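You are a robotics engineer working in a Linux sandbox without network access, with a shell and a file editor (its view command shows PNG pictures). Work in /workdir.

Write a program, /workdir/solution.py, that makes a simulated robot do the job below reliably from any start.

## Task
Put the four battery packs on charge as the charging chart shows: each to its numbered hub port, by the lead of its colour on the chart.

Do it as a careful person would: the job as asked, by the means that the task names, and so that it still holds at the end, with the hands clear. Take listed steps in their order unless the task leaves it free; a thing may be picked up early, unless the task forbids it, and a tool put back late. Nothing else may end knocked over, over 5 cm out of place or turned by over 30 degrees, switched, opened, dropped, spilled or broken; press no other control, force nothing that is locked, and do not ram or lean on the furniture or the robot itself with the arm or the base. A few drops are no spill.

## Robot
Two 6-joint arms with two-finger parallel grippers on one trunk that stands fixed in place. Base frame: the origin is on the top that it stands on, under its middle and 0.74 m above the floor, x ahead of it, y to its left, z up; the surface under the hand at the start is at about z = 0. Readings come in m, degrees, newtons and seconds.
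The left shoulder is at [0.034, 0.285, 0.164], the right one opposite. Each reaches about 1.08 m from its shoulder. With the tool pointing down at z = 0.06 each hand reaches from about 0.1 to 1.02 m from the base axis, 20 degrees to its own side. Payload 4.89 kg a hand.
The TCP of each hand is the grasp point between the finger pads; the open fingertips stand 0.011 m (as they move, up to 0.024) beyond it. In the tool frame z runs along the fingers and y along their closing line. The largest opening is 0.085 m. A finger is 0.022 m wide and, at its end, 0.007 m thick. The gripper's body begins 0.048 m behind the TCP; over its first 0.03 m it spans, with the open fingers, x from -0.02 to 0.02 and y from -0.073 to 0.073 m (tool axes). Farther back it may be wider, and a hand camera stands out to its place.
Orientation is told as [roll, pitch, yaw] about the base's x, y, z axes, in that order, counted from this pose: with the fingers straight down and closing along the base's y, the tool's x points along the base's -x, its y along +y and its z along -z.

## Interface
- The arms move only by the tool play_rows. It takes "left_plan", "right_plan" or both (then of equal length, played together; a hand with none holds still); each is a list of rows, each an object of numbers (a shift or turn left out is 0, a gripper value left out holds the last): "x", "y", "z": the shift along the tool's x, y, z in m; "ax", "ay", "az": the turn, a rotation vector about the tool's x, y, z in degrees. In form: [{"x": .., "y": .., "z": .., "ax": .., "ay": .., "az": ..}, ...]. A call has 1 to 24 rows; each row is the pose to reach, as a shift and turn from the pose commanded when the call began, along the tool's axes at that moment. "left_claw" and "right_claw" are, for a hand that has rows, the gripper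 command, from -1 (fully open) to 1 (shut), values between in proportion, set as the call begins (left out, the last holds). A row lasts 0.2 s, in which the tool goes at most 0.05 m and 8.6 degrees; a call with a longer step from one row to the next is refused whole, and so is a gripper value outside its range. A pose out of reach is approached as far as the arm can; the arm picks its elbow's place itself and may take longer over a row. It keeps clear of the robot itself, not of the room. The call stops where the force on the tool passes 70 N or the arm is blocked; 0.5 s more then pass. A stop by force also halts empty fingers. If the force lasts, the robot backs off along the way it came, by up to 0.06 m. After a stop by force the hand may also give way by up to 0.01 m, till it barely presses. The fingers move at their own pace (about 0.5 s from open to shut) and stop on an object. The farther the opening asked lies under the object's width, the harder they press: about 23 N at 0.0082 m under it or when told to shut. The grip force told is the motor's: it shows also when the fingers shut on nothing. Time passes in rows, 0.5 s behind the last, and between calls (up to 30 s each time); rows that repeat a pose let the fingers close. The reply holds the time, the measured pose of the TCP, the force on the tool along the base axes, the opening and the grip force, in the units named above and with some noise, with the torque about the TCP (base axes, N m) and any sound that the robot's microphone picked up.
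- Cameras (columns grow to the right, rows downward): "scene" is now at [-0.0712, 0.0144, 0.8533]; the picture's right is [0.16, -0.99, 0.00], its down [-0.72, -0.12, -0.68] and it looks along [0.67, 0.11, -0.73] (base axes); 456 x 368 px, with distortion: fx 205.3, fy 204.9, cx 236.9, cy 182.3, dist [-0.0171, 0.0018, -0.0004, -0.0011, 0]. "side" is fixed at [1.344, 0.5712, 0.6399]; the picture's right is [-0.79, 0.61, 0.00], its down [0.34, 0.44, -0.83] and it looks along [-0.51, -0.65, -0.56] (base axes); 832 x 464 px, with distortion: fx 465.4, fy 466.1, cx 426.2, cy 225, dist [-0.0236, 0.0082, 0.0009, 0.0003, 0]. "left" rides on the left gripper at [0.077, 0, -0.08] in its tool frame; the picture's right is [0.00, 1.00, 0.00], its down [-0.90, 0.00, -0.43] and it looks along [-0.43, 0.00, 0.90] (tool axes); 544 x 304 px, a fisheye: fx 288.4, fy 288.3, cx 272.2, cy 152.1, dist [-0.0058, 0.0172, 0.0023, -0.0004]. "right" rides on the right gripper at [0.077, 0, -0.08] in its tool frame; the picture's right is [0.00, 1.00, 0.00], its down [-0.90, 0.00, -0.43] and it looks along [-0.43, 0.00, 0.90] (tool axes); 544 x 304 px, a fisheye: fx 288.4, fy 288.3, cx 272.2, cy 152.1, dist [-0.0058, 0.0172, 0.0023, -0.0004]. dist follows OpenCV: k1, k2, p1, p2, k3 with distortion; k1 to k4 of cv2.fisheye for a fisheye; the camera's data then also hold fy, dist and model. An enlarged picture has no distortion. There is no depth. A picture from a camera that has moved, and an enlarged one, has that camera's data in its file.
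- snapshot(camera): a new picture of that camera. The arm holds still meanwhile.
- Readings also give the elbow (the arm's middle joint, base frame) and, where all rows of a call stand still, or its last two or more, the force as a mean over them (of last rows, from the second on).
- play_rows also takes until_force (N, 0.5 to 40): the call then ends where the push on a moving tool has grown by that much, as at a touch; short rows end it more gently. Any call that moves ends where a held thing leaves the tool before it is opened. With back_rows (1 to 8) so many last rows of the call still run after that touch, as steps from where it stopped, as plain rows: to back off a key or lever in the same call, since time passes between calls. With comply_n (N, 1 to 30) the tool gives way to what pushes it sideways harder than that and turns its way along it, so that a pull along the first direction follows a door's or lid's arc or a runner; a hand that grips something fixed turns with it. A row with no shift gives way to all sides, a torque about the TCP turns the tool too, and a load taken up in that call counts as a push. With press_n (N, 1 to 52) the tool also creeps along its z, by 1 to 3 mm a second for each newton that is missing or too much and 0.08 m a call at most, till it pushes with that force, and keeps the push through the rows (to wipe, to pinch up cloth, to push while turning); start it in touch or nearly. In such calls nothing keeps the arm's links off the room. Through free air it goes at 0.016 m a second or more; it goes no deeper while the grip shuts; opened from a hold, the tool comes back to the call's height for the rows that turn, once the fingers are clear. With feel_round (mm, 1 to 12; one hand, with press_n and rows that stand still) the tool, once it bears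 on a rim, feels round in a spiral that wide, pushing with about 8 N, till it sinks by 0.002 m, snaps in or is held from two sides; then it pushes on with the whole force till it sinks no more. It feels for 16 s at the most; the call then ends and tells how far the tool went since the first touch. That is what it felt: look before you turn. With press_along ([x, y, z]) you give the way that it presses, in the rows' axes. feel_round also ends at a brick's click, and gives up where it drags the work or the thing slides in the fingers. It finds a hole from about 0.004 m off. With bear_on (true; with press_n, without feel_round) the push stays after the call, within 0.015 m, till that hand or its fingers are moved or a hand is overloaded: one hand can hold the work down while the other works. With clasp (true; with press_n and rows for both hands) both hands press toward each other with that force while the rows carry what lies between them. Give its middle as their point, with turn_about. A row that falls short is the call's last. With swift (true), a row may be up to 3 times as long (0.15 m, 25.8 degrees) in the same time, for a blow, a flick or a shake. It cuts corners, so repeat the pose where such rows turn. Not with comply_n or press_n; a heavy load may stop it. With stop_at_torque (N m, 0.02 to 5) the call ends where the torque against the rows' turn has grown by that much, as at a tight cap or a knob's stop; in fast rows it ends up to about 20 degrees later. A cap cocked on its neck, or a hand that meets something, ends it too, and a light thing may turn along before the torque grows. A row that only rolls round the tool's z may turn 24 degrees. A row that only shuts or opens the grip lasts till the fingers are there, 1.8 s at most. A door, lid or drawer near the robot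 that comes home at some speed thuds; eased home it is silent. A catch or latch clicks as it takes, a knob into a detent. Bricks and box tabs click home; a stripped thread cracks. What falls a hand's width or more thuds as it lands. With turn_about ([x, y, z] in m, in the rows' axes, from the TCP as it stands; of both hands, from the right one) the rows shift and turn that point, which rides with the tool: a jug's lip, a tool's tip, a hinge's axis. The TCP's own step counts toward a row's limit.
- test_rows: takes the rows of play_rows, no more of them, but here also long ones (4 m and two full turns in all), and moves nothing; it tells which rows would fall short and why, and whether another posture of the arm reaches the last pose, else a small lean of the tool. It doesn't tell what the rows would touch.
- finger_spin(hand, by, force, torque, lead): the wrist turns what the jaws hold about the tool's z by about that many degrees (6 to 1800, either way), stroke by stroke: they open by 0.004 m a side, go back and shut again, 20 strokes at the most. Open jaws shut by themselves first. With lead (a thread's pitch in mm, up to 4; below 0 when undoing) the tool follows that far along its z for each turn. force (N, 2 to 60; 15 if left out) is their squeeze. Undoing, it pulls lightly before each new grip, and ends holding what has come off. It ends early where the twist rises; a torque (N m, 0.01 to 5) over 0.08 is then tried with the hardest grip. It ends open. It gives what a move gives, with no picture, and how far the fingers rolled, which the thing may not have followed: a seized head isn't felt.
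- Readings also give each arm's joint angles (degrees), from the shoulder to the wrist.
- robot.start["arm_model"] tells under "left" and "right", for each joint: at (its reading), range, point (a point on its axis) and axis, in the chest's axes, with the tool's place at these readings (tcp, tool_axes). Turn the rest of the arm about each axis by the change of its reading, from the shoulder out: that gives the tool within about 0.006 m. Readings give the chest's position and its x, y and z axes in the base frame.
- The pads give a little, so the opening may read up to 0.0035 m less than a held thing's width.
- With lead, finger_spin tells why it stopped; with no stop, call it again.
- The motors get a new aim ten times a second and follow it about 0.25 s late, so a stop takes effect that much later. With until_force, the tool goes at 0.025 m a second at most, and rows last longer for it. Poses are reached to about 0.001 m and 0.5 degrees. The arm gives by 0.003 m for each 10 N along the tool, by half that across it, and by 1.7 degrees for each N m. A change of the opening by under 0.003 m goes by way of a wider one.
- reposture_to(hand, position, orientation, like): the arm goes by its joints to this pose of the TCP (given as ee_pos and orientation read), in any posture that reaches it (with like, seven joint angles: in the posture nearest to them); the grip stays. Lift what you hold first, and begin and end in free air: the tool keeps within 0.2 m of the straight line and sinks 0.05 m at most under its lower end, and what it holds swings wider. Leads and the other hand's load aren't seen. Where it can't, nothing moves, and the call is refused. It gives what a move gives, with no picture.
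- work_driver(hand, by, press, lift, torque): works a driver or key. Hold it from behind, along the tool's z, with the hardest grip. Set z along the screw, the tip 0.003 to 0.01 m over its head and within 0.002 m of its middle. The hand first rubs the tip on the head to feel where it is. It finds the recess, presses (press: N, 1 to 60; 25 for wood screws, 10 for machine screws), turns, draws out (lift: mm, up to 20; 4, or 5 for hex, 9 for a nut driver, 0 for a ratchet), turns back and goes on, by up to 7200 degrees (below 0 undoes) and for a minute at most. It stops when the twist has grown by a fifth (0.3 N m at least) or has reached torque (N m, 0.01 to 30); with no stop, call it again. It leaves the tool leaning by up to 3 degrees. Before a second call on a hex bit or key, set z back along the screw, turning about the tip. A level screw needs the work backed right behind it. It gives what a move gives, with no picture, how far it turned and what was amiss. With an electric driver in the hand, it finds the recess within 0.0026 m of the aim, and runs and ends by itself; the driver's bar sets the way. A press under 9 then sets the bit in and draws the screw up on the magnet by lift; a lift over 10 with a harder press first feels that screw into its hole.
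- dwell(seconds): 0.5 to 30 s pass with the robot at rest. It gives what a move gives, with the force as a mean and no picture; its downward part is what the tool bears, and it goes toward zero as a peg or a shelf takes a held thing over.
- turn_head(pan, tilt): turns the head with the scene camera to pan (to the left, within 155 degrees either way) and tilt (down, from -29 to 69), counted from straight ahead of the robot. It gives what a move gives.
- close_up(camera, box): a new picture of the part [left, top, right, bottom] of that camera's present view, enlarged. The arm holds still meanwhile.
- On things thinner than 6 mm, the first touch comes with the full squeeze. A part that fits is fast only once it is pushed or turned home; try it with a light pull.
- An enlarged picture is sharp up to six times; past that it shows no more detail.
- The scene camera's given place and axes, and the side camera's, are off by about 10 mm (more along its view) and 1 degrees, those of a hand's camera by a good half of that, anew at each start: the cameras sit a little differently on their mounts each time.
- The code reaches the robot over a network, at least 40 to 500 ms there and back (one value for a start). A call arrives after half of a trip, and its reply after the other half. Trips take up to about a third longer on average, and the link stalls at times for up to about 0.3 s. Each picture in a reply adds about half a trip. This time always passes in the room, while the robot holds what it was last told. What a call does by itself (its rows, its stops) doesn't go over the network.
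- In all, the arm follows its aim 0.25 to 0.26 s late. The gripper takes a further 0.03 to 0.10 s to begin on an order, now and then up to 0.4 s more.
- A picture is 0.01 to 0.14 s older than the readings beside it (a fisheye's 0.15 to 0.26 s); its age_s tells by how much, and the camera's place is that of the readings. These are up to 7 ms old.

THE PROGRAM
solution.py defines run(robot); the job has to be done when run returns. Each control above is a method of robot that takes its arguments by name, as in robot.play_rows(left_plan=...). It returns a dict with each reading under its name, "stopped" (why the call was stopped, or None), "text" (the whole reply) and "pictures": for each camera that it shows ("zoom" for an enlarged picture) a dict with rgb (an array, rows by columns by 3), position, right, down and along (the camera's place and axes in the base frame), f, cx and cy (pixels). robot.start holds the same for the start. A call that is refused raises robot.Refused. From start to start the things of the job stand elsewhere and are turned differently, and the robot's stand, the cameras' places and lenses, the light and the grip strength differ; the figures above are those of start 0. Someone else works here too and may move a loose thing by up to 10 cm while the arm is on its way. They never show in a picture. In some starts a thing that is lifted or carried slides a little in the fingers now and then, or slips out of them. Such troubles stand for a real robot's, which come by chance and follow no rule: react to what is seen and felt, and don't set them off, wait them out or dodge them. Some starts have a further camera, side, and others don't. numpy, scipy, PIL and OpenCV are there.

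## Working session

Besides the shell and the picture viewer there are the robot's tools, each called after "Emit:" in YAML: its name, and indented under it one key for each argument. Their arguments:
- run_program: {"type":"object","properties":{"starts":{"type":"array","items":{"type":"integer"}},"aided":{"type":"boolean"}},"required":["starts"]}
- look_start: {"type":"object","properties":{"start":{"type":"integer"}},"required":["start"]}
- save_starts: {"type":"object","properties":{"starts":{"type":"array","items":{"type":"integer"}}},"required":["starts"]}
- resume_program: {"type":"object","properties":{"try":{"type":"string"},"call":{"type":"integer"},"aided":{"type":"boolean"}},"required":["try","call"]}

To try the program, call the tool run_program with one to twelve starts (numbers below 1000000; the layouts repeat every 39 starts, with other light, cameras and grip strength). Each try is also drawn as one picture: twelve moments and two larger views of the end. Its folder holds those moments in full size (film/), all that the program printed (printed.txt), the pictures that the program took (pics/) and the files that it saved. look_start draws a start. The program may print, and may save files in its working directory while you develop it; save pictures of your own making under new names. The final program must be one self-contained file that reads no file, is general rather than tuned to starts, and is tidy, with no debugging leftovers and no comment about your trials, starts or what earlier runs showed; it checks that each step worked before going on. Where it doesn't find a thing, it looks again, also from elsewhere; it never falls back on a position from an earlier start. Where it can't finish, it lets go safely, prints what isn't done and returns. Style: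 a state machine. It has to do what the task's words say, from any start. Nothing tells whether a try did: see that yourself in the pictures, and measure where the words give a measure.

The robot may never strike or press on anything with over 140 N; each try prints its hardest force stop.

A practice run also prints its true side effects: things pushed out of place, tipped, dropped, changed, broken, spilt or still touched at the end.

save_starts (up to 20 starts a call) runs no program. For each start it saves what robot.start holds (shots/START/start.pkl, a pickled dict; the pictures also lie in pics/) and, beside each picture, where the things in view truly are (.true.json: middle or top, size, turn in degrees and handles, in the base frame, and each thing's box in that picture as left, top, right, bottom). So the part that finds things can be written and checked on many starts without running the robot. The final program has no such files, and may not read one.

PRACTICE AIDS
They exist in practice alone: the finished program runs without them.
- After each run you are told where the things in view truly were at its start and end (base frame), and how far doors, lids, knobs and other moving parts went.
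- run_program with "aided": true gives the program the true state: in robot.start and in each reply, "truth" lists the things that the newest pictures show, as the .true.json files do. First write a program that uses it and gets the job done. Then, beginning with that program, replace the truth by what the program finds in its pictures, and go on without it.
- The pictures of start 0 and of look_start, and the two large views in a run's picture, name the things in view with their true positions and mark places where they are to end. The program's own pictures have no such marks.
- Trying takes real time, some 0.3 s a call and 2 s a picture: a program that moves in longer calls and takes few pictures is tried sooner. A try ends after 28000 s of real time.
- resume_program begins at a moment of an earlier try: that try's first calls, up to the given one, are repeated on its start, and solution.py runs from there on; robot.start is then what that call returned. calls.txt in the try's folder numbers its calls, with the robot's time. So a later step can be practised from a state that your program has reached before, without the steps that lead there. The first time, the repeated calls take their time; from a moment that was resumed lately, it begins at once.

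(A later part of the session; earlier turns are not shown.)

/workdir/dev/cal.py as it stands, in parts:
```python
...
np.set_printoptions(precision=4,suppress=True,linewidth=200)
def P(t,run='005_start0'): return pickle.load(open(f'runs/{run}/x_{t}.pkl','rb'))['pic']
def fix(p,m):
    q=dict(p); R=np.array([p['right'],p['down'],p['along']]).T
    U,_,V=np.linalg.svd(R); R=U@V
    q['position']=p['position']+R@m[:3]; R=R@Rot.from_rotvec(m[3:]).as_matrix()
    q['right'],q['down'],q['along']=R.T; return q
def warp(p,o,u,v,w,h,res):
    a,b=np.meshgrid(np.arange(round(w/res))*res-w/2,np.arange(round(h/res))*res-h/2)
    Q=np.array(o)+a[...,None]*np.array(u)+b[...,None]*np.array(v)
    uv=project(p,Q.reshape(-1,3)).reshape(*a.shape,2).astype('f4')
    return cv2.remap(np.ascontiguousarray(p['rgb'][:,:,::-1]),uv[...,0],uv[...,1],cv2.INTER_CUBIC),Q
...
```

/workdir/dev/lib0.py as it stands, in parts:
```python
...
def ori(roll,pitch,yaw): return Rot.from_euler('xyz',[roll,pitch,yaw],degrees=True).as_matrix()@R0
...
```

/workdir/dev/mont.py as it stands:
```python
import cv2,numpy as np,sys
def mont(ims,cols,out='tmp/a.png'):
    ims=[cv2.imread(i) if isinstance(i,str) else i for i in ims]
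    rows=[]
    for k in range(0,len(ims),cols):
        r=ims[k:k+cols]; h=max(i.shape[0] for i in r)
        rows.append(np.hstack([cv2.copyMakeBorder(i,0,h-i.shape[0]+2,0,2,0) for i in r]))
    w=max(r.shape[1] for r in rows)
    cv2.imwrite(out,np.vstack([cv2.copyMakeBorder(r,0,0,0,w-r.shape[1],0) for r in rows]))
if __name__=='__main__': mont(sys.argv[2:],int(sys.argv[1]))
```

View /workdir/tmp/a.png

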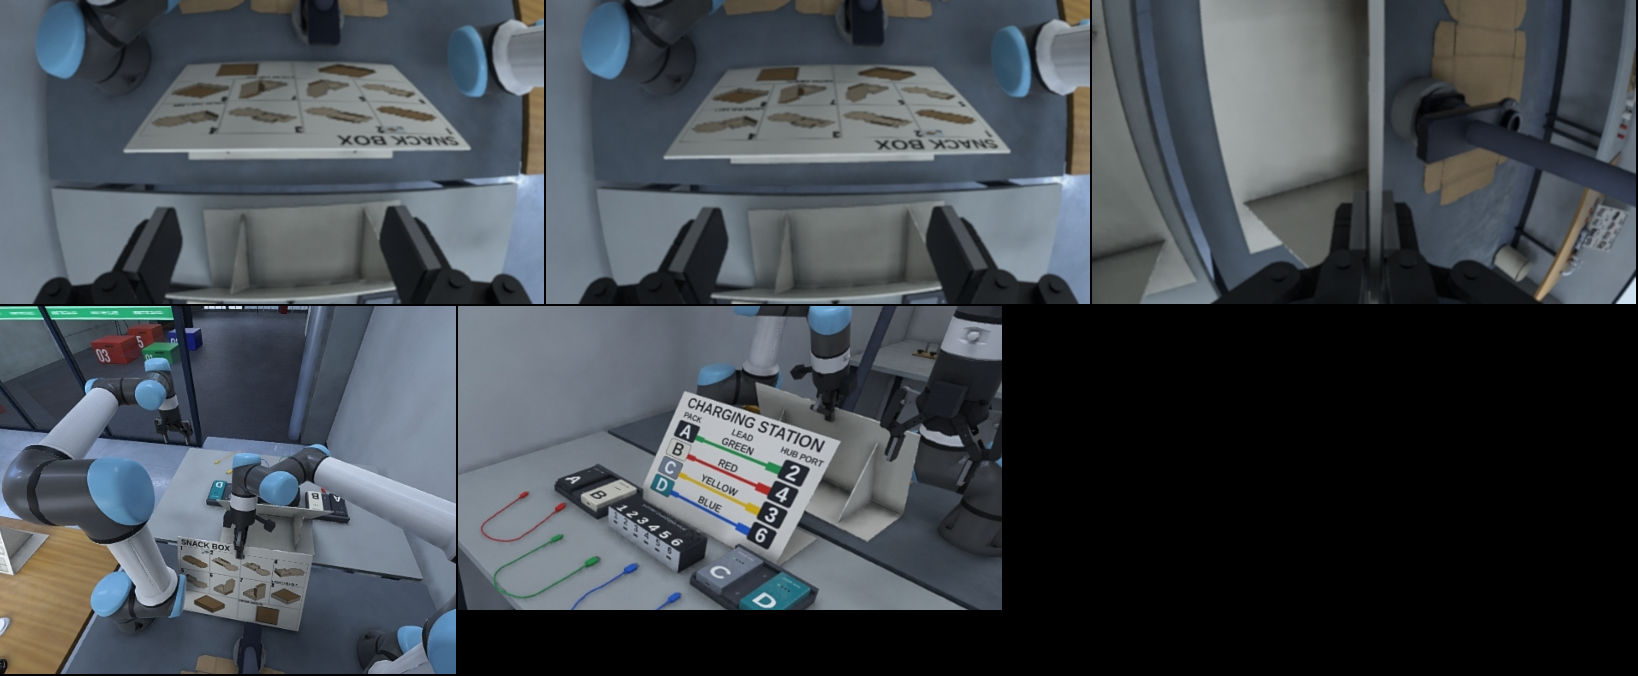

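```bash
cd /workdir
cat > tmp/t.py <<'E'
import sys; sys.path.insert(0,'dev')
from cal import *
M={h:np.load(f'tmp/m_{h}.npy') for h in('left','right')}
def Q(h,t): return fix(P(h+t),M[h])
def glyph(views,c,w,h,inv=False):
    out=[]
    for v in views:
        im,X=warp(v,c,(0,1,0),(1,0,0),w,h,0.0001); g=cv2.cvtColor(im,cv2.COLOR_BGR2GRAY).astype('f4')
        if inv: g=255-g
        lo,hi=np.percentile(g,[20,92]); m=(g>(lo+hi)/2).astype('u1')
        n,l,st,_=cv2.connectedComponentsWithStats(m); k=1+np.argmax(st[1:,4]); x,y,ww,hh,_=st[k]
        print('   bbox y %.4f..%.4f x %.4f..%.4f'%(X[0,x,1]-c[1],X[0,x+ww-1,1]-c[1],X[y,0,0],X[y+hh-1,0,0]))
        out.append((l==k).astype('f4'))
    return out
G={}
for k in range(1,7):
    print(k); G[str(k)]=glyph([Q('left','2'),Q('left','5'),Q('right','2'),Q('right','5')],(0.712,-0.05+(k-3.5)*0.036,0.06),0.028,0.034)
for n,y,h in(('A',-.36,'right'),('B',-.25,'right'),('C',.15,'left'),('D',.26,'left')):
    print(n); G[n]=glyph([Q(h,'9'),Q(h,'8')],(0.697,y,0.041),0.052,0.052,n=='B')
pickle.dump(G,open('tmp/G.pkl','wb'))
E
python3 tmp/t.py | paste -sd' ' | sed 's/ \([1-6A-D]\)  /\n\1/g; s/bbox//g'
```

```text
1     y -0.0096..0.0086 x 0.6979..0.7243     y -0.0097..0.0088 x 0.6973..0.7242     y -0.0080..0.0104 x 0.6962..0.7231     y -0.0076..0.0107 x 0.6965..0.7234
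2   y -0.0105..0.0080 x 0.6980..0.7243     y -0.0104..0.0082 x 0.6974..0.7242     y -0.0089..0.0098 x 0.6964..0.7233     y -0.0086..0.0099 x 0.6966..0.7234
3   y -0.0104..0.0080 x 0.6980..0.7244     y -0.0103..0.0081 x 0.6974..0.7243     y -0.0088..0.0095 x 0.6964..0.7232     y -0.0087..0.0099 x 0.6967..0.7235
4   y -0.0111..0.0097 x 0.6980..0.7244     y -0.0111..0.0097 x 0.6973..0.7241     y -0.0099..0.0111 x 0.6963..0.7233     y -0.0097..0.0113 x 0.6966..0.7233
5   y -0.0100..0.0088 x 0.6980..0.7244     y -0.0100..0.0087 x 0.6975..0.7241     y -0.0087..0.0101 x 0.6964..0.7231     y -0.0086..0.0101 x 0.6968..0.7233
6   y -0.0096..0.0086 x 0.6979..0.7245     y -0.0097..0.0084 x 0.6974..0.7240     y -0.0088..0.0099 x 0.6964..0.7229     y -0.0088..0.0098 x 0.6967..0.7233
A   y -0.0176..0.0193 x 0.6763..0.7151     y -0.0177..0.0190 x 0.6765..0.7152
B   y -0.0158..0.0183 x 0.6843..0.7148     y -0.0157..0.0180 x 0.6769..0.7148
C   y -0.0189..0.0175 x 0.6773..0.7166     y -0.0191..0.0171 x 0.6769..0.7165
D   y -0.0172..0.0176 x 0.6777..0.7163     y -0.0174..0.0172 x 0.6774..0.7163
```

```bash
cd /workdir; cat > tmp/t.py <<'E'
import sys; sys.path.insert(0,'dev')
from cal import *
from lib0 import ori
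for h in('left','right'):
    for t in '0 1 2 4 5 6 70 8 9'.split():
        d=pickle.load(open(f'runs/005_start0/x_{h}{t}.pkl','rb')); p=d['pic']; l=d['last']
        R=ori(*l[h+'_orientation']); C=np.array([p['right'],p['down'],p['along']]).T
        print(h,t,(R.T@(p['position']-l[h+'_ee_pos'])*1000).round(1),'world off',((p['position']-l[h+'_ee_pos']-R@[0.077,0,-0.08])*1000).round(1),(R.T@C[:,2]).round(4))
E
python3 tmp/t.py
```

```text
left 0 [ 75.7  -0.6 -80.5] world off [ 1.3 -0.6 -0.3] [-0.4323  0.0013  0.9018]
left 1 [ 75.7  -0.5 -79.7] world off [ 1.3 -0.5 -0.3] [-0.4324  0.0008  0.9016]
left 2 [ 75.6  -0.8 -79.8] world off [ 1.4 -0.8 -0.2] [-0.4321  0.0018  0.9018]
left 4 [ 76.    1.2 -79.7] world off [ 1.4 -0.8 -0.3] [-0.4306  0.0024  0.9025]
left 5 [ 78.    1.1 -79.7] world off [ 1.3 -0.8 -0.3] [-0.4272  0.0004  0.9042]
left 6 [ 78.    1.1 -79.6] world off [ 1.2 -1.  -0.3] [-0.4281  0.0003  0.9037]
left 70 [ 77.8   1.  -79.7] world off [ 1.1 -0.6 -0.2] [-0.4282  0.0014  0.9037]
left 8 [ 76.    1.  -79.8] world off [ 1.2 -0.8 -0.2] [-0.4305  0.0026  0.9026]
left 9 [ 75.7  -0.6 -79.9] world off [ 1.3 -0.6 -0.1] [-0.4327  0.0011  0.9015]
right 0 [ 76.5   0.8 -79.7] world off [ 0.2  0.8 -0.5] [-0.4321  0.0009  0.9019]
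right 1 [ 76.5   0.9 -79.5] world off [ 0.5  0.9 -0.5] [-0.4331  0.0015  0.9013]
right 2 [ 76.6   0.6 -79.7] world off [ 0.4  0.6 -0.3] [-0.4331  0.0011  0.9013]
right 4 [ 75.7  -0.1 -79.9] world off [ 0.3  1.3 -0.1] [-0.4317 -0.0025  0.902 ]
right 5 [ 77.1  -0.8 -80. ] world off [ 0.3  0.7 -0. ] [-0.4281 -0.001   0.9037]
right 6 [ 76.9  -0.7 -79.6] world off [ 0.1  0.7 -0.4] [-0.4276 -0.0002  0.9039]
right 70 [ 76.9  -0.5 -80.2] world off [0.1 0.5 0.2] [-0.4286 -0.0023  0.9034]
right 8 [ 76.1  -0.1 -79.8] world off [ 0.2  0.9 -0.2] [-0.432  -0.0019  0.9018]
right 9 [ 76.8   1.  -79.9] world off [ 0.2  1.  -0.1] [-0.433   0.0005  0.9014]
```

```bash
cd /workdir
python3 - <<'E'
s=open('dev/cal.py').read()
s=s.replace("""def P(t,run='005_start0'): return pickle.load(open(f'runs/{run}/x_{t}.pkl','rb'))['pic']""","""from lib0 import ori
def P(t,run='005_start0',h=None):
    d=pickle.load(open(f'runs/{run}/x_{t}.pkl','rb')); p=d['pic']; l=d['last']; h=h or ('left' if t.startswith('left') else 'right')
    R=ori(*l[h+'_orientation']); p['position']=l[h+'_ee_pos']+R@[0.077,0,-0.08]; a=np.radians(25.5)
    p['right']=R@[0,1,0]; p['down']=R@[-np.cos(a),0,-np.sin(a)]; p['along']=R@[-np.sin(a),0,np.cos(a)]; p['tool']=(np.array(l[h+'_ee_pos']),R); return p""")
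open('dev/cal.py','w').write(s)
E
python3 dev/cal.py; cat > tmp/t.py <<'E'
import sys; sys.path.insert(0,'dev')
from cal import *
M={h:np.load(f'tmp/m_{h}.npy') for h in('left','right')}
def Q(h,t): return fix(P(h+t),M[h])
def glyph(views,c,w,h,inv=False):
    out=[];bb=[]
    for v in views:
        im,X=warp(v,c,(0,1,0),(1,0,0),w,h,0.0001); g=cv2.cvtColor(im,cv2.COLOR_BGR2GRAY).astype('f4')
        if inv: g=255-g
        lo,hi=np.percentile(g,[20,92]); m=(g>(lo+hi)/2).astype('u1')
        n,l,st,_=cv2.connectedComponentsWithStats(m); k=1+np.argmax(st[1:,4]); x,y,ww,hh,_=st[k]
        bb.append((X[0,x,1]-c[1],X[0,x+ww-1,1]-c[1],X[y,0,0],X[y+hh-1,0,0]))
        out.append((l==k).astype('f4'))
    print((np.array(bb)*1000).round(1).tolist())
    return np.mean(out,0)
G={}
for k in range(1,7):
    G[str(k)]=glyph([Q('left','2'),Q('left','5'),Q('right','2'),Q('right','5')],(0.710,-0.05+(k-3.5)*0.036,0.06),0.024,0.030)
for n,y,h in(('A',-.36,'right'),('B',-.25,'right'),('C',.15,'left'),('D',.26,'left')):
    G[n]=glyph([Q(h,'8'),Q(h,'9')][:1 if n=='B' else 2],(0.6955,y,0.041),0.042,0.042,n=='B')
pickle.dump(G,open('tmp/G.pkl','wb'))
for names,(w,h) in(('123456',(16,20)),('ABCD',(21,21))):
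    T=[cv2.resize(G[n],(w,h),interpolation=cv2.INTER_AREA) for n in names]
    for r in range(h): print(' '.join(''.join('#' if v>0.72 else '+' if v>0.28 else '.' for v in t[r]) for t in T))
E
python3 tmp/t.py | tee tmp/glyphs.txt
```

```text
right 942 [-1.4252  0.4972  2.5431] [-0.0904 -0.8993  0.3329] 0.1504118714882104
right 982 [-1.4246  0.5781  2.569 ] [-0.0593 -0.8995  0.332 ] 0.15219580789674775
left 1258 [ 0.4561  2.9572 -4.8269] [ 0.6414  0.3262 -0.0716] 0.11021708747234335
left 1206 [ 0.4539  2.9353 -4.7393] [ 0.6383  0.3225 -0.0698] 0.10418909489597739
[[-9.3, 8.9, 696.3, 722.7], [-9.4, 9.1, 695.2, 722.2], [-8.7, 9.7, 695.5, 722.3], [-8.6, 9.8, 695.5, 722.4]]
[[-10.1, 8.5, 696.4, 722.8], [-10.1, 8.6, 695.3, 722.2], [-9.6, 9.0, 695.7, 722.4], [-9.5, 9.0, 695.6, 722.5]]
[[-9.9, 8.5, 696.4, 722.8], [-9.8, 8.6, 695.3, 722.3], [-9.4, 8.8, 695.7, 722.3], [-9.6, 9.0, 695.7, 722.5]]
[[-10.5, 10.2, 696.5, 722.8], [-10.5, 10.3, 695.2, 722.1], [-10.6, 10.3, 695.5, 722.3], [-10.6, 10.4, 695.6, 722.4]]
[[-9.4, 9.3, 696.4, 722.8], [-9.4, 9.4, 695.3, 722.0], [-9.5, 9.3, 695.5, 722.1], [-9.5, 9.1, 695.8, 722.4]]
[[-9.0, 9.0, 696.3, 722.8], [-9.0, 9.2, 695.3, 722.0], [-9.6, 9.1, 695.5, 721.9], [-9.7, 8.7, 695.8, 722.4]]
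[[-18.6, 17.9, 675.7, 714.4], [-18.4, 18.3, 675.7, 714.4]]
[[-16.7, 16.8, 676.0, 713.8]]
[[-18.5, 17.6, 675.2, 714.7], [-18.5, 17.9, 675.7, 714.9]]
[[-16.7, 17.8, 675.8, 714.5], [-16.8, 17.9, 676.0, 714.5]]
.......+++...... ......++++...... ......++++...... .........+++.... ...++++++++++... ......++++......
.....+####...... ....#######+.... ....#######+.... ........####+... ..+##########... ....+######+....
...+######...... ...#########+... ...#########+... .......#####+... ..+##########... ...+########+...
..+#######...... ..+####++####... ..####+++####... ......+#####+... ..+###+++++++... ...####++####...
..###++###...... ..####...+###+.. ..###+...+###+.. ......######+... ..+###.......... ..+###+...##+...
..++..+###...... ..+++.....###+.. ..+++.....###+.. .....###+###+... ..+###.......... ..####..........
......+###...... .........+###+.. .........+###... ....+##+.###+... ..+###.++++..... ..###+..........
......+###...... .........####... .......++####... ....###..###+... ..##########+... ..###++####+....
......+###...... ........####+... ......#####+.... ...###+..###+... ..###########... ..###########...
......+###...... .......#####.... ......#####+.... ..+##+...###+... ..#####++#####.. ..#####++####+..
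......+###...... ......#####..... ......#######... ..###....###+... ..++++....####.. ..####...+####..
......+###...... ....+####+...... .........+###+.. .+##+++.+####+.. ..........+###.. ..###+....####..
......+###...... ...+####+....... ..........####.. .##############. ..........+###.. ..###+....+###..
......+###...... ...####+........ ..###.....####.. .##############. ..+##.....####.. ..####....####..
......+###...... ..####+......... .+###+...+####.. .++++++++####++. ..####...+####.. ..+###+..+###+..
..++++#####+++.. .+###########+.. ..#####+#####+.. .........###+... ..###########+.. ...##########+..
..############.. .+############.. ..+##########... .........###+... ...#########+... ....########+...
..############.. .+############.. ....#######+.... .........###+... ....+######+.... .....+#####+....
....+.++.+.++... ...+.++++++++... ......+++....... ..........+..... ................ ................
................ ................ ................ ................ ................ ................
.........+++......... ..................... ........+++++........ .....................
........#####........ ..+###########+...... .....+#########+..... ..+##########+.......
.......+#####+....... ..+#############+.... ....+############+... ..+#############.....
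.......#######....... ..#####+++++#####+... ...+#####++++#####+.. ..+####+++#######....
......+###+###....... ..####.......+###+... ..+####+......+####.. ..+###......+#####...
......####.###+...... ..+###........####... ..####+........####.. ..+###+.......####+..
......###+.+###...... ..####........####... ..####..........+.... ..####+.......+####..
.....+###..+###+..... ..####.......+###+... .+####............... ..+###.........####..
.....####...###+..... ..+###++++++####+.... .+###+............... ..+###.........####+.
.....###+...+###..... ..+############+..... .+###+............... ..+###+........+###+.
....+###....+###+.... ..##############+.... .+###+............... ..####+........####+.
....####....+####.... ..+###+.....++####... .+###+............... ..####+........####+.
...+#############.... ..+###........+###+.. .+###+............... ..####+........####..
...##############+... ..####.........####.. .+####..........+.... ..+###+.......+####..
...###############... ..+###.........####.. ..####+........+###.. ..+###+.......####+..
..+####.......####+.. ..+###.........####.. ..+####+......+####.. ..+###+......#####...
..####+.......+###+.. ..+###+......+####+.. ...#####++..++####+.. ..####++++++#####+...
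..####.........####.. ..+###############... ....##############... ..##############+....
.+####.........####+. ..+#############+.... .....###########+.... ..#############+.....
.+###..........+###+. ..+++++++++++++...... ......++######+...... ..+#########++.......
..................... ..................... ..................... .....................
```

```bash
cd /workdir; cat > tmp/t.py <<'E'
import sys; sys.path.insert(0,'dev')
from cal import *
m=np.load('tmp/m_left.npy'); ims=[]
for t,c in(('g',(0.843,0.233)),('h',(0.92,0.33))):
    p=fix(P(t,'004_start0','left'),m); a=np.radians(-38); u=np.array([np.cos(a),np.sin(a),0]); v=np.array([-u[1],u[0],0])
    im,_=warp(p,np.r_[c,0.009]+0.005*u,u,v,0.07,0.03,0.0001)
    for i in range(0,700,50): cv2.line(im,(i,0),(i,10),(0,0,255)); cv2.putText(im,str((i-300)//10),(i-8,22),0,0.4,(0,0,255))
    for i in range(0,300,50): cv2.line(im,(0,i),(10,i),(0,0,255))
    ims.append(im); print(p['position']-np.r_[c,0.0045], (p['position']-np.r_[c,0.0045])@u)
mont(ims,2)
E
python3 tmp/t.py
```

```text
[-0.1148  0.0867  0.1197] -0.14384225043048923
[-0.1113  0.0911  0.1153] -0.14379762297643778
```

View /workdir/tmp/a.png

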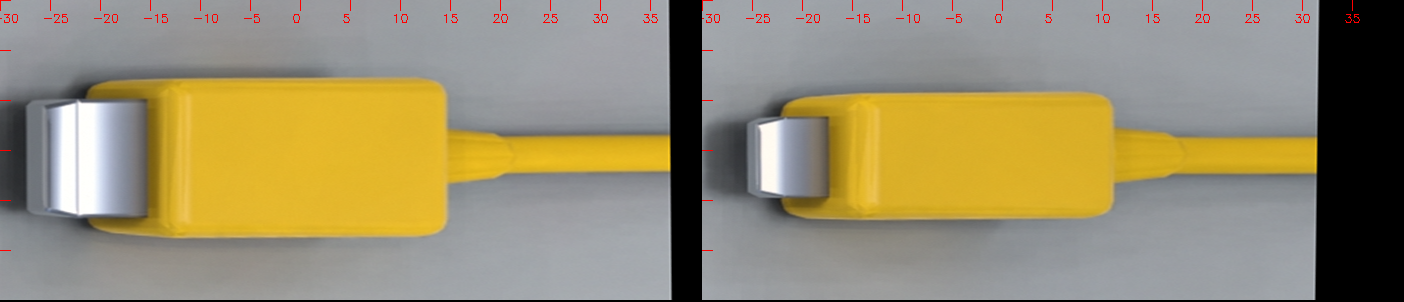

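```bash
cd /workdir
cat > tmp/t.py <<'E'
import sys; sys.path.insert(0,'dev')
from cal import *
M={h:np.load(f'tmp/m_{h}.npy') for h in('left','right')}
ims=[]; a=np.radians(30); dn=np.array([np.sin(a),0,-np.cos(a)]); y=np.radians(2); R=Rot.from_euler('z',y).as_matrix()
for h in('right','left'):
    p=fix(P(h+'0'),M[h]); foot=np.array([0.471,-0.021,0])+R@[0.0965,0,0]
    im,_=warp(p,foot-R@dn*0.15,R@[0,1,0],R@dn,0.5,0.36,0.001)
    for i in range(0,500,50): cv2.line(im,(i,0),(i,10),(0,0,255)); cv2.putText(im,str(i-250),(i-8,22),0,0.4,(0,0,255))
    for i in range(30,360,50): cv2.line(im,(0,i),(10,i),(0,0,255)); cv2.putText(im,str(330-i),(12,i+4),0,0.4,(0,0,255))
    ims.append(im)
    f=im.astype('f4')+1; B,G,Rr=f[...,0],f[...,1],f[...,2]
    for n,s in dict(red=(Rr-np.maximum(G,B))/Rr,green=(G-np.maximum(Rr,B))/G,blue=(B-np.maximum(Rr,G))/B,yellow=(np.minimum(Rr,G)-B)/np.maximum(Rr,G)).items():
        k,l,st,_=cv2.connectedComponentsWithStats((s>0.3).astype('u1')); i=1+np.argmax(st[1:,4]); print(h,n,st[i,0]-250,st[i,0]+st[i,2]-250,330-st[i,1]-st[i,3]/2,st[i,3],np.median(s[l==i]))
p=fix(P('a','008_start0','right'),M['right'])
im,_=warp(p,(0.2,-0.05,0.262),(0,1,0),(1,0,0),0.6,0.36,0.001); ims.append(im)
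mont(ims,3)
E
python3 tmp/t.py
```

```text
right red -119 125 153.5 19 0.60248446
right green -119 123 204.5 17 0.39869282
right blue -120 128 51.0 20 0.41717792
right yellow -119 126 103.0 20 0.47715735
left red -121 124 152.5 21 0.6930543
left green -121 122 204.0 18 0.4469697
left blue -122 125 50.5 19 0.4531812
left yellow -122 124 101.5 21 0.5183246
```

View /workdir/tmp/a.png

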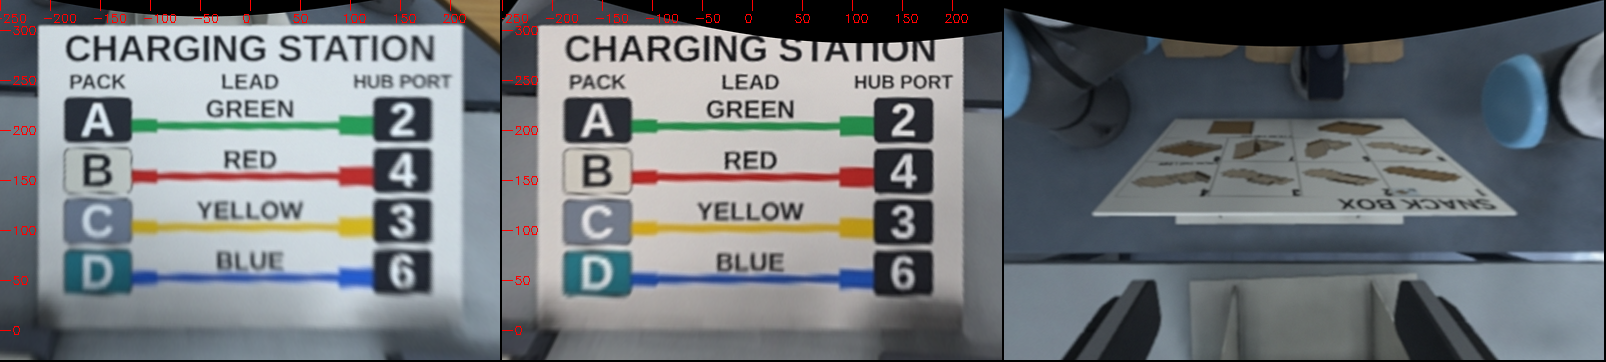

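```bash
cd /workdir && ls -R . | head -100 && cat dev/lib0.py dev/kin.py dev/cal.py
```

```text
.:
dev
pics
runs
shots
solution.py
start0
tmp

./dev:
cal.py
e1.py
kin.py
lib0.py
mont.py

./pics:

./runs:
003_start0
004_start0
005_start0
006_start0
007_start0
008_start0

./runs/003_start0:
calls.txt
film
film.png
pics
printed.txt
solution.py
x_a.pkl
x_a.png
x_b.pkl
x_b.png

./runs/003_start0/film:
00_0s.png
01_0s.png
02_0s.png
03_7s.png
04_7s.png
05_7s.png
06_7s.png
07_7s.png
08_7s.png
09_10s.png
10_10s.png
11_10s.png

./runs/003_start0/pics:
000_left.json
000_left.png
000_right.json
000_right.png
000_scene.json
000_scene.png
000_side.json
000_side.png
004_right.json
004_right.png
006_right.json
006_right.png

./runs/004_start0:
calls.txt
film
film.png
pics
printed.txt
solution.py
x_a.pkl
x_a.png
x_b.pkl
x_b.png
x_c.pkl
x_c.png
x_d.pkl
x_d.png
x_e.pkl
x_e.png
x_f.pkl
x_f.png
x_g.pkl
x_g.png
x_h.pkl
x_h.png

./runs/004_start0/film:
00_0s.png
01_0s.png
02_6s.png
03_6s.png
04_6s.png
05_11s.png
06_11s.png
07_18s.png
import numpy as np, cv2, pickle, time
from scipy.spatial.transform import Rotation as Rot
R0=np.diag([-1.,1,-1])
np.set_printoptions(precision=4,suppress=True,linewidth=200)
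def ori(roll,pitch,yaw): return Rot.from_euler('xyz',[roll,pitch,yaw],degrees=True).as_matrix()@R0
class Bot:
    def __init__(s,robot):
        s.r=robot; s.last=robot.start; s.n=0; s.log=[]
    def pose(s,h): return np.array(s.last[h+'_ee_pos']),ori(*s.last[h+'_orientation'])
    def call(s,name,**k):
        r=getattr(s.r,name)(**k)
        if 'left_ee_pos' in r: s.last=r
        return r
    def goto(s,h,p,R=None,step=0.04,astep=8,**k):
        for it in range(10):
            p0,Ra=s.pose(h)
            if R is None: R=Ra
            d=Ra.T@(np.array(p)-p0); rv=np.degrees(Rot.from_matrix(Ra.T@R).as_rotvec())
            n=int(max(1,np.ceil(np.linalg.norm(d)/step),np.ceil(np.linalg.norm(rv)/astep)))
            rows=[dict(zip(['x','y','z','ax','ay','az'],map(float,np.r_[d,rv]*(i+1)/n))) for i in range(min(n,24))]
            r=s.call('play_rows',**{h+'_plan':rows},**k)
            if n<=24 or r['stopped']: break
        if r['stopped']: print('stopped',r['stopped'])
        return r
    def show(s,h,tag=''):
        l=s.last
        print(tag,'t',l['time_s'],l[h+'_ee_pos'],l[h+'_orientation'],'F',l[h+'_wrist_force'],'T',l[h+'_ft_torque'],'gap',l[h+'_finger_gap'],l[h+'_finger_force'],l.get('stopped'))
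    def snap(s,cam,tag,box=None):
        if box is not None:
            w,h=box[2]-box[0],box[3]-box[1]; x=np.clip(box[0],0,544-w); y=np.clip(box[1],0,304-h); box=[x,y,x+w,y+h]
        r=s.call('snapshot',camera=cam) if box is None else s.call('close_up',camera=cam,box=[int(b) for b in box])
        p=r['pictures'][cam if box is None else 'zoom']
        pickle.dump(dict(pic=p,reply={k:v for k,v in r.items() if k!='pictures'},last={k:v for k,v in s.last.items() if k!='pictures'}),open(f'x_{tag}.pkl','wb'))
        cv2.imwrite(f'x_{tag}.png',p['rgb'][:,:,::-1])
        return p
def project(pic,P):
    P=np.atleast_2d(P)-pic['position']
    c=np.stack([P@pic['right'],P@pic['down'],P@pic['along']],-1)
    fy=pic.get('fy',pic['f'])
    if pic.get('model')=='fisheye':
        r=np.hypot(c[:,0],c[:,1]); th=np.arctan2(r,c[:,2]); k=pic['dist']
        td=th*(1+k[0]*th**2+k[1]*th**4+k[2]*th**6+k[3]*th**8)
        xy=c[:,:2]*(td/np.maximum(r,1e-9))[:,None]
    else: xy=c[:,:2]/c[:,2:]
    return xy*[pic['f'],fy]+[pic['cx'],pic['cy']]

def G(yaw,tilt): return Rot.from_euler('z',yaw,degrees=True).as_matrix()@ori(0,-tilt,0)
def rel(b,h,dw,n=1,hold=0,**k):
    p0,Ra=b.pose(h); d=Ra.T@np.array(dw)
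    rows=[dict(zip('xyz',map(float,d*(i+1)/n))) for i in range(n)]
    return b.call('play_rows',**{h+'_plan':rows+rows[-1:]*hold},**k)
def extra(r): return [l for l in r['text'].split('\n') if not l.startswith(('left','right','chest','head','time_s','stopped in'))]
def tr(r,name): return [(t['name'][:7],t['centre'],t.get('yaw'),t.get('tilt')) for t in r.get('truth',[]) if name in t['name']]
import numpy as np, pickle
from scipy.spatial.transform import Rotation as Rot
R0=np.diag([-1.,1,-1])
def ori(roll,pitch,yaw): return Rot.from_euler('xyz',[roll,pitch,yaw],degrees=True).as_matrix()@R0
class Kin:
    def __init__(s,m,chest):
        s.idx=[0,1,3,4,5,6]
        s.at=np.radians(np.array(m['at'])[s.idx]); s.rng=np.radians(np.array(m['range'])[s.idx])
        s.pt=np.array(m['point'])[s.idx]+chest; s.ax=np.array(m['axis'])[s.idx]
        s.ax/=np.linalg.norm(s.ax,axis=1)[:,None]
        s.tcp=np.array(m['tcp'])+chest; s.R=np.array(m['tool_axes']).T
    def fk(s,q):
        R=np.eye(3); t=np.zeros(3); P=[];A=[]
        for i in range(6):
            P.append(R@s.pt[i]+t); A.append(R@s.ax[i])
            Ri=Rot.from_rotvec(s.ax[i]*(q[i]-s.at[i])).as_matrix()
            t=t+R@(s.pt[i]-Ri@s.pt[i]); R=R@Ri
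        return R@s.tcp+t,R@s.R,np.array(P),np.array(A)
    def ik(s,p,R,q=None):
        q=s.at.copy() if q is None else q.copy()
        for it in range(80):
            pp,RR,P,A=s.fk(q)
            e=np.r_[p-pp,0.3*Rot.from_matrix(R@RR.T).as_rotvec()]
            if np.linalg.norm(e)<1e-4: break
            J=np.vstack([np.cross(A,pp-P).T,0.3*A.T])
            dq=J.T@np.linalg.solve(J@J.T+1e-4*np.eye(6),e)
            q=np.clip(q+dq*min(1,0.3/np.abs(dq).max()),s.rng[:,0],s.rng[:,1])
        return q,np.linalg.norm(e)
if __name__=='__main__':
    d=pickle.load(open('shots/0/start.pkl','rb'))
    for h in ['left','right']:
        k=Kin(d['arm_model'][h],np.array(d['chest position']))
        sg=1 if h=='left' else -1
        for p,o in [((0.75,-0.05,0.03),(0,0,0)),((0.85,-0.05,0.1),(0,0,-170*sg)),((0.8,-0.05,0.1),(0,20,-180*sg)),((0.8,-0.05,0.1),(0,-20,-180*sg)),((0.8,-0.05,0.15),(0,-30,-180*sg)),((0.97,0.29*sg,0.01),(0,0,0)),((0.97,0.29*sg,0.01),(0,-15,0)),((0.9,0.0,0.01),(0,0,0)),((0.9,0.0,0.01),(0,-15,0))]:
            q0=k.at.copy(); q0[5]+=np.radians(o[2])*sg*0.9
            q,e=k.ik(np.array(p),ori(*o),q0)
            print(h,p,o,np.degrees(q).round(),round(e,4),k.fk(q)[2][2:4].round(2).tolist())
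import numpy as np,cv2,pickle,sys
from scipy.spatial.transform import Rotation as Rot
from scipy.optimize import least_squares
sys.path.insert(0,'dev')
from lib0 import project
from mont import mont
np.set_printoptions(precision=4,suppress=True,linewidth=200)
from lib0 import ori
def P(t,run='005_start0',h=None):
    d=pickle.load(open(f'runs/{run}/x_{t}.pkl','rb')); p=d['pic']; l=d['last']; h=h or ('left' if t.startswith('left') else 'right')
    R=ori(*l[h+'_orientation']); p['position']=l[h+'_ee_pos']+R@[0.077,0,-0.08]; a=np.radians(25.5)
    p['right']=R@[0,1,0]; p['down']=R@[-np.cos(a),0,-np.sin(a)]; p['along']=R@[-np.sin(a),0,np.cos(a)]; p['tool']=(np.array(l[h+'_ee_pos']),R); return p
def fix(p,m):
    q=dict(p); R=np.array([p['right'],p['down'],p['along']]).T
    U,_,V=np.linalg.svd(R); R=U@V
    q['position']=p['position']+R@m[:3]; R=R@Rot.from_rotvec(m[3:]).as_matrix()
    q['right'],q['down'],q['along']=R.T; return q
def warp(p,o,u,v,w,h,res):
    a,b=np.meshgrid(np.arange(round(w/res))*res-w/2,np.arange(round(h/res))*res-h/2)
    Q=np.array(o)+a[...,None]*np.array(u)+b[...,None]*np.array(v)
    uv=project(p,Q.reshape(-1,3)).reshape(*a.shape,2).astype('f4')
    return cv2.remap(np.ascontiguousarray(p['rgb'][:,:,::-1]),uv[...,0],uv[...,1],cv2.INTER_CUBIC),Q
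if __name__=='__main__':
  for h in('right','left'):
    tags='2 3 4 5 6 70 71 8 9'.split()
    pics=[P(h+t) for t in tags]
    m=np.zeros(6)
    for rnd in range(2):
        sift=cv2.SIFT_create(contrastThreshold=0.02); F=[]
        for p in pics:
            im,Q=warp(fix(p,m),(0.68,-0.05,0.05),(0,1,0),(1,0,0),0.75,0.14,0.0005)
            k,d=sift.detectAndCompute(cv2.cvtColor(im,cv2.COLOR_BGR2GRAY),None)
            xy=np.array([q.pt for q in k])-0.25
            X=np.c_[0.68+xy[:,1]*0.0005-0.07,-0.05+xy[:,0]*0.0005-0.375,np.full(len(xy),0.05)]
            F.append((X,project(fix(p,m),X),d))
        M=[]
        for i in range(len(pics)):
            for j in range(i):
                for a,b in cv2.BFMatcher().knnMatch(F[i][2],F[j][2],k=2):
                    if a.distance<0.7*b.distance and np.linalg.norm(F[i][0][a.queryIdx]-F[j][0][a.trainIdx])<0.02:
                        M.append((i,j,a.queryIdx,a.trainIdx))
        loc=[]
        for p,f in zip(pics,F):
            q=fix(p,m); loc.append((f[0]-q['position'])@np.array([q['right'],q['down'],q['along']]).T)
        def res(m):
            qs=[fix(p,m) for p in pics]; D=[l@np.array([q['right'],q['down'],q['along']]) for l,q in zip(loc,qs)]
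            a=np.array([D[i][k] for i,j,k,l in M]); b=np.array([D[j][l] for i,j,k,l in M]); o=np.array([qs[i]['position']-qs[j]['position'] for i,j,k,l in M])
            n=np.cross(a,b); n/=np.linalg.norm(n,axis=1)[:,None]
            return (n*o).sum(1)*1000
        s=least_squares(res,m,loss='cauchy',f_scale=0.3,x_scale=0.001); m=s.x
        print(h,len(M),m[:3]*1000,np.degrees(m[3:]),np.median(abs(s.fun)))
    np.save(f'tmp/m_{h}.npy',m)
```

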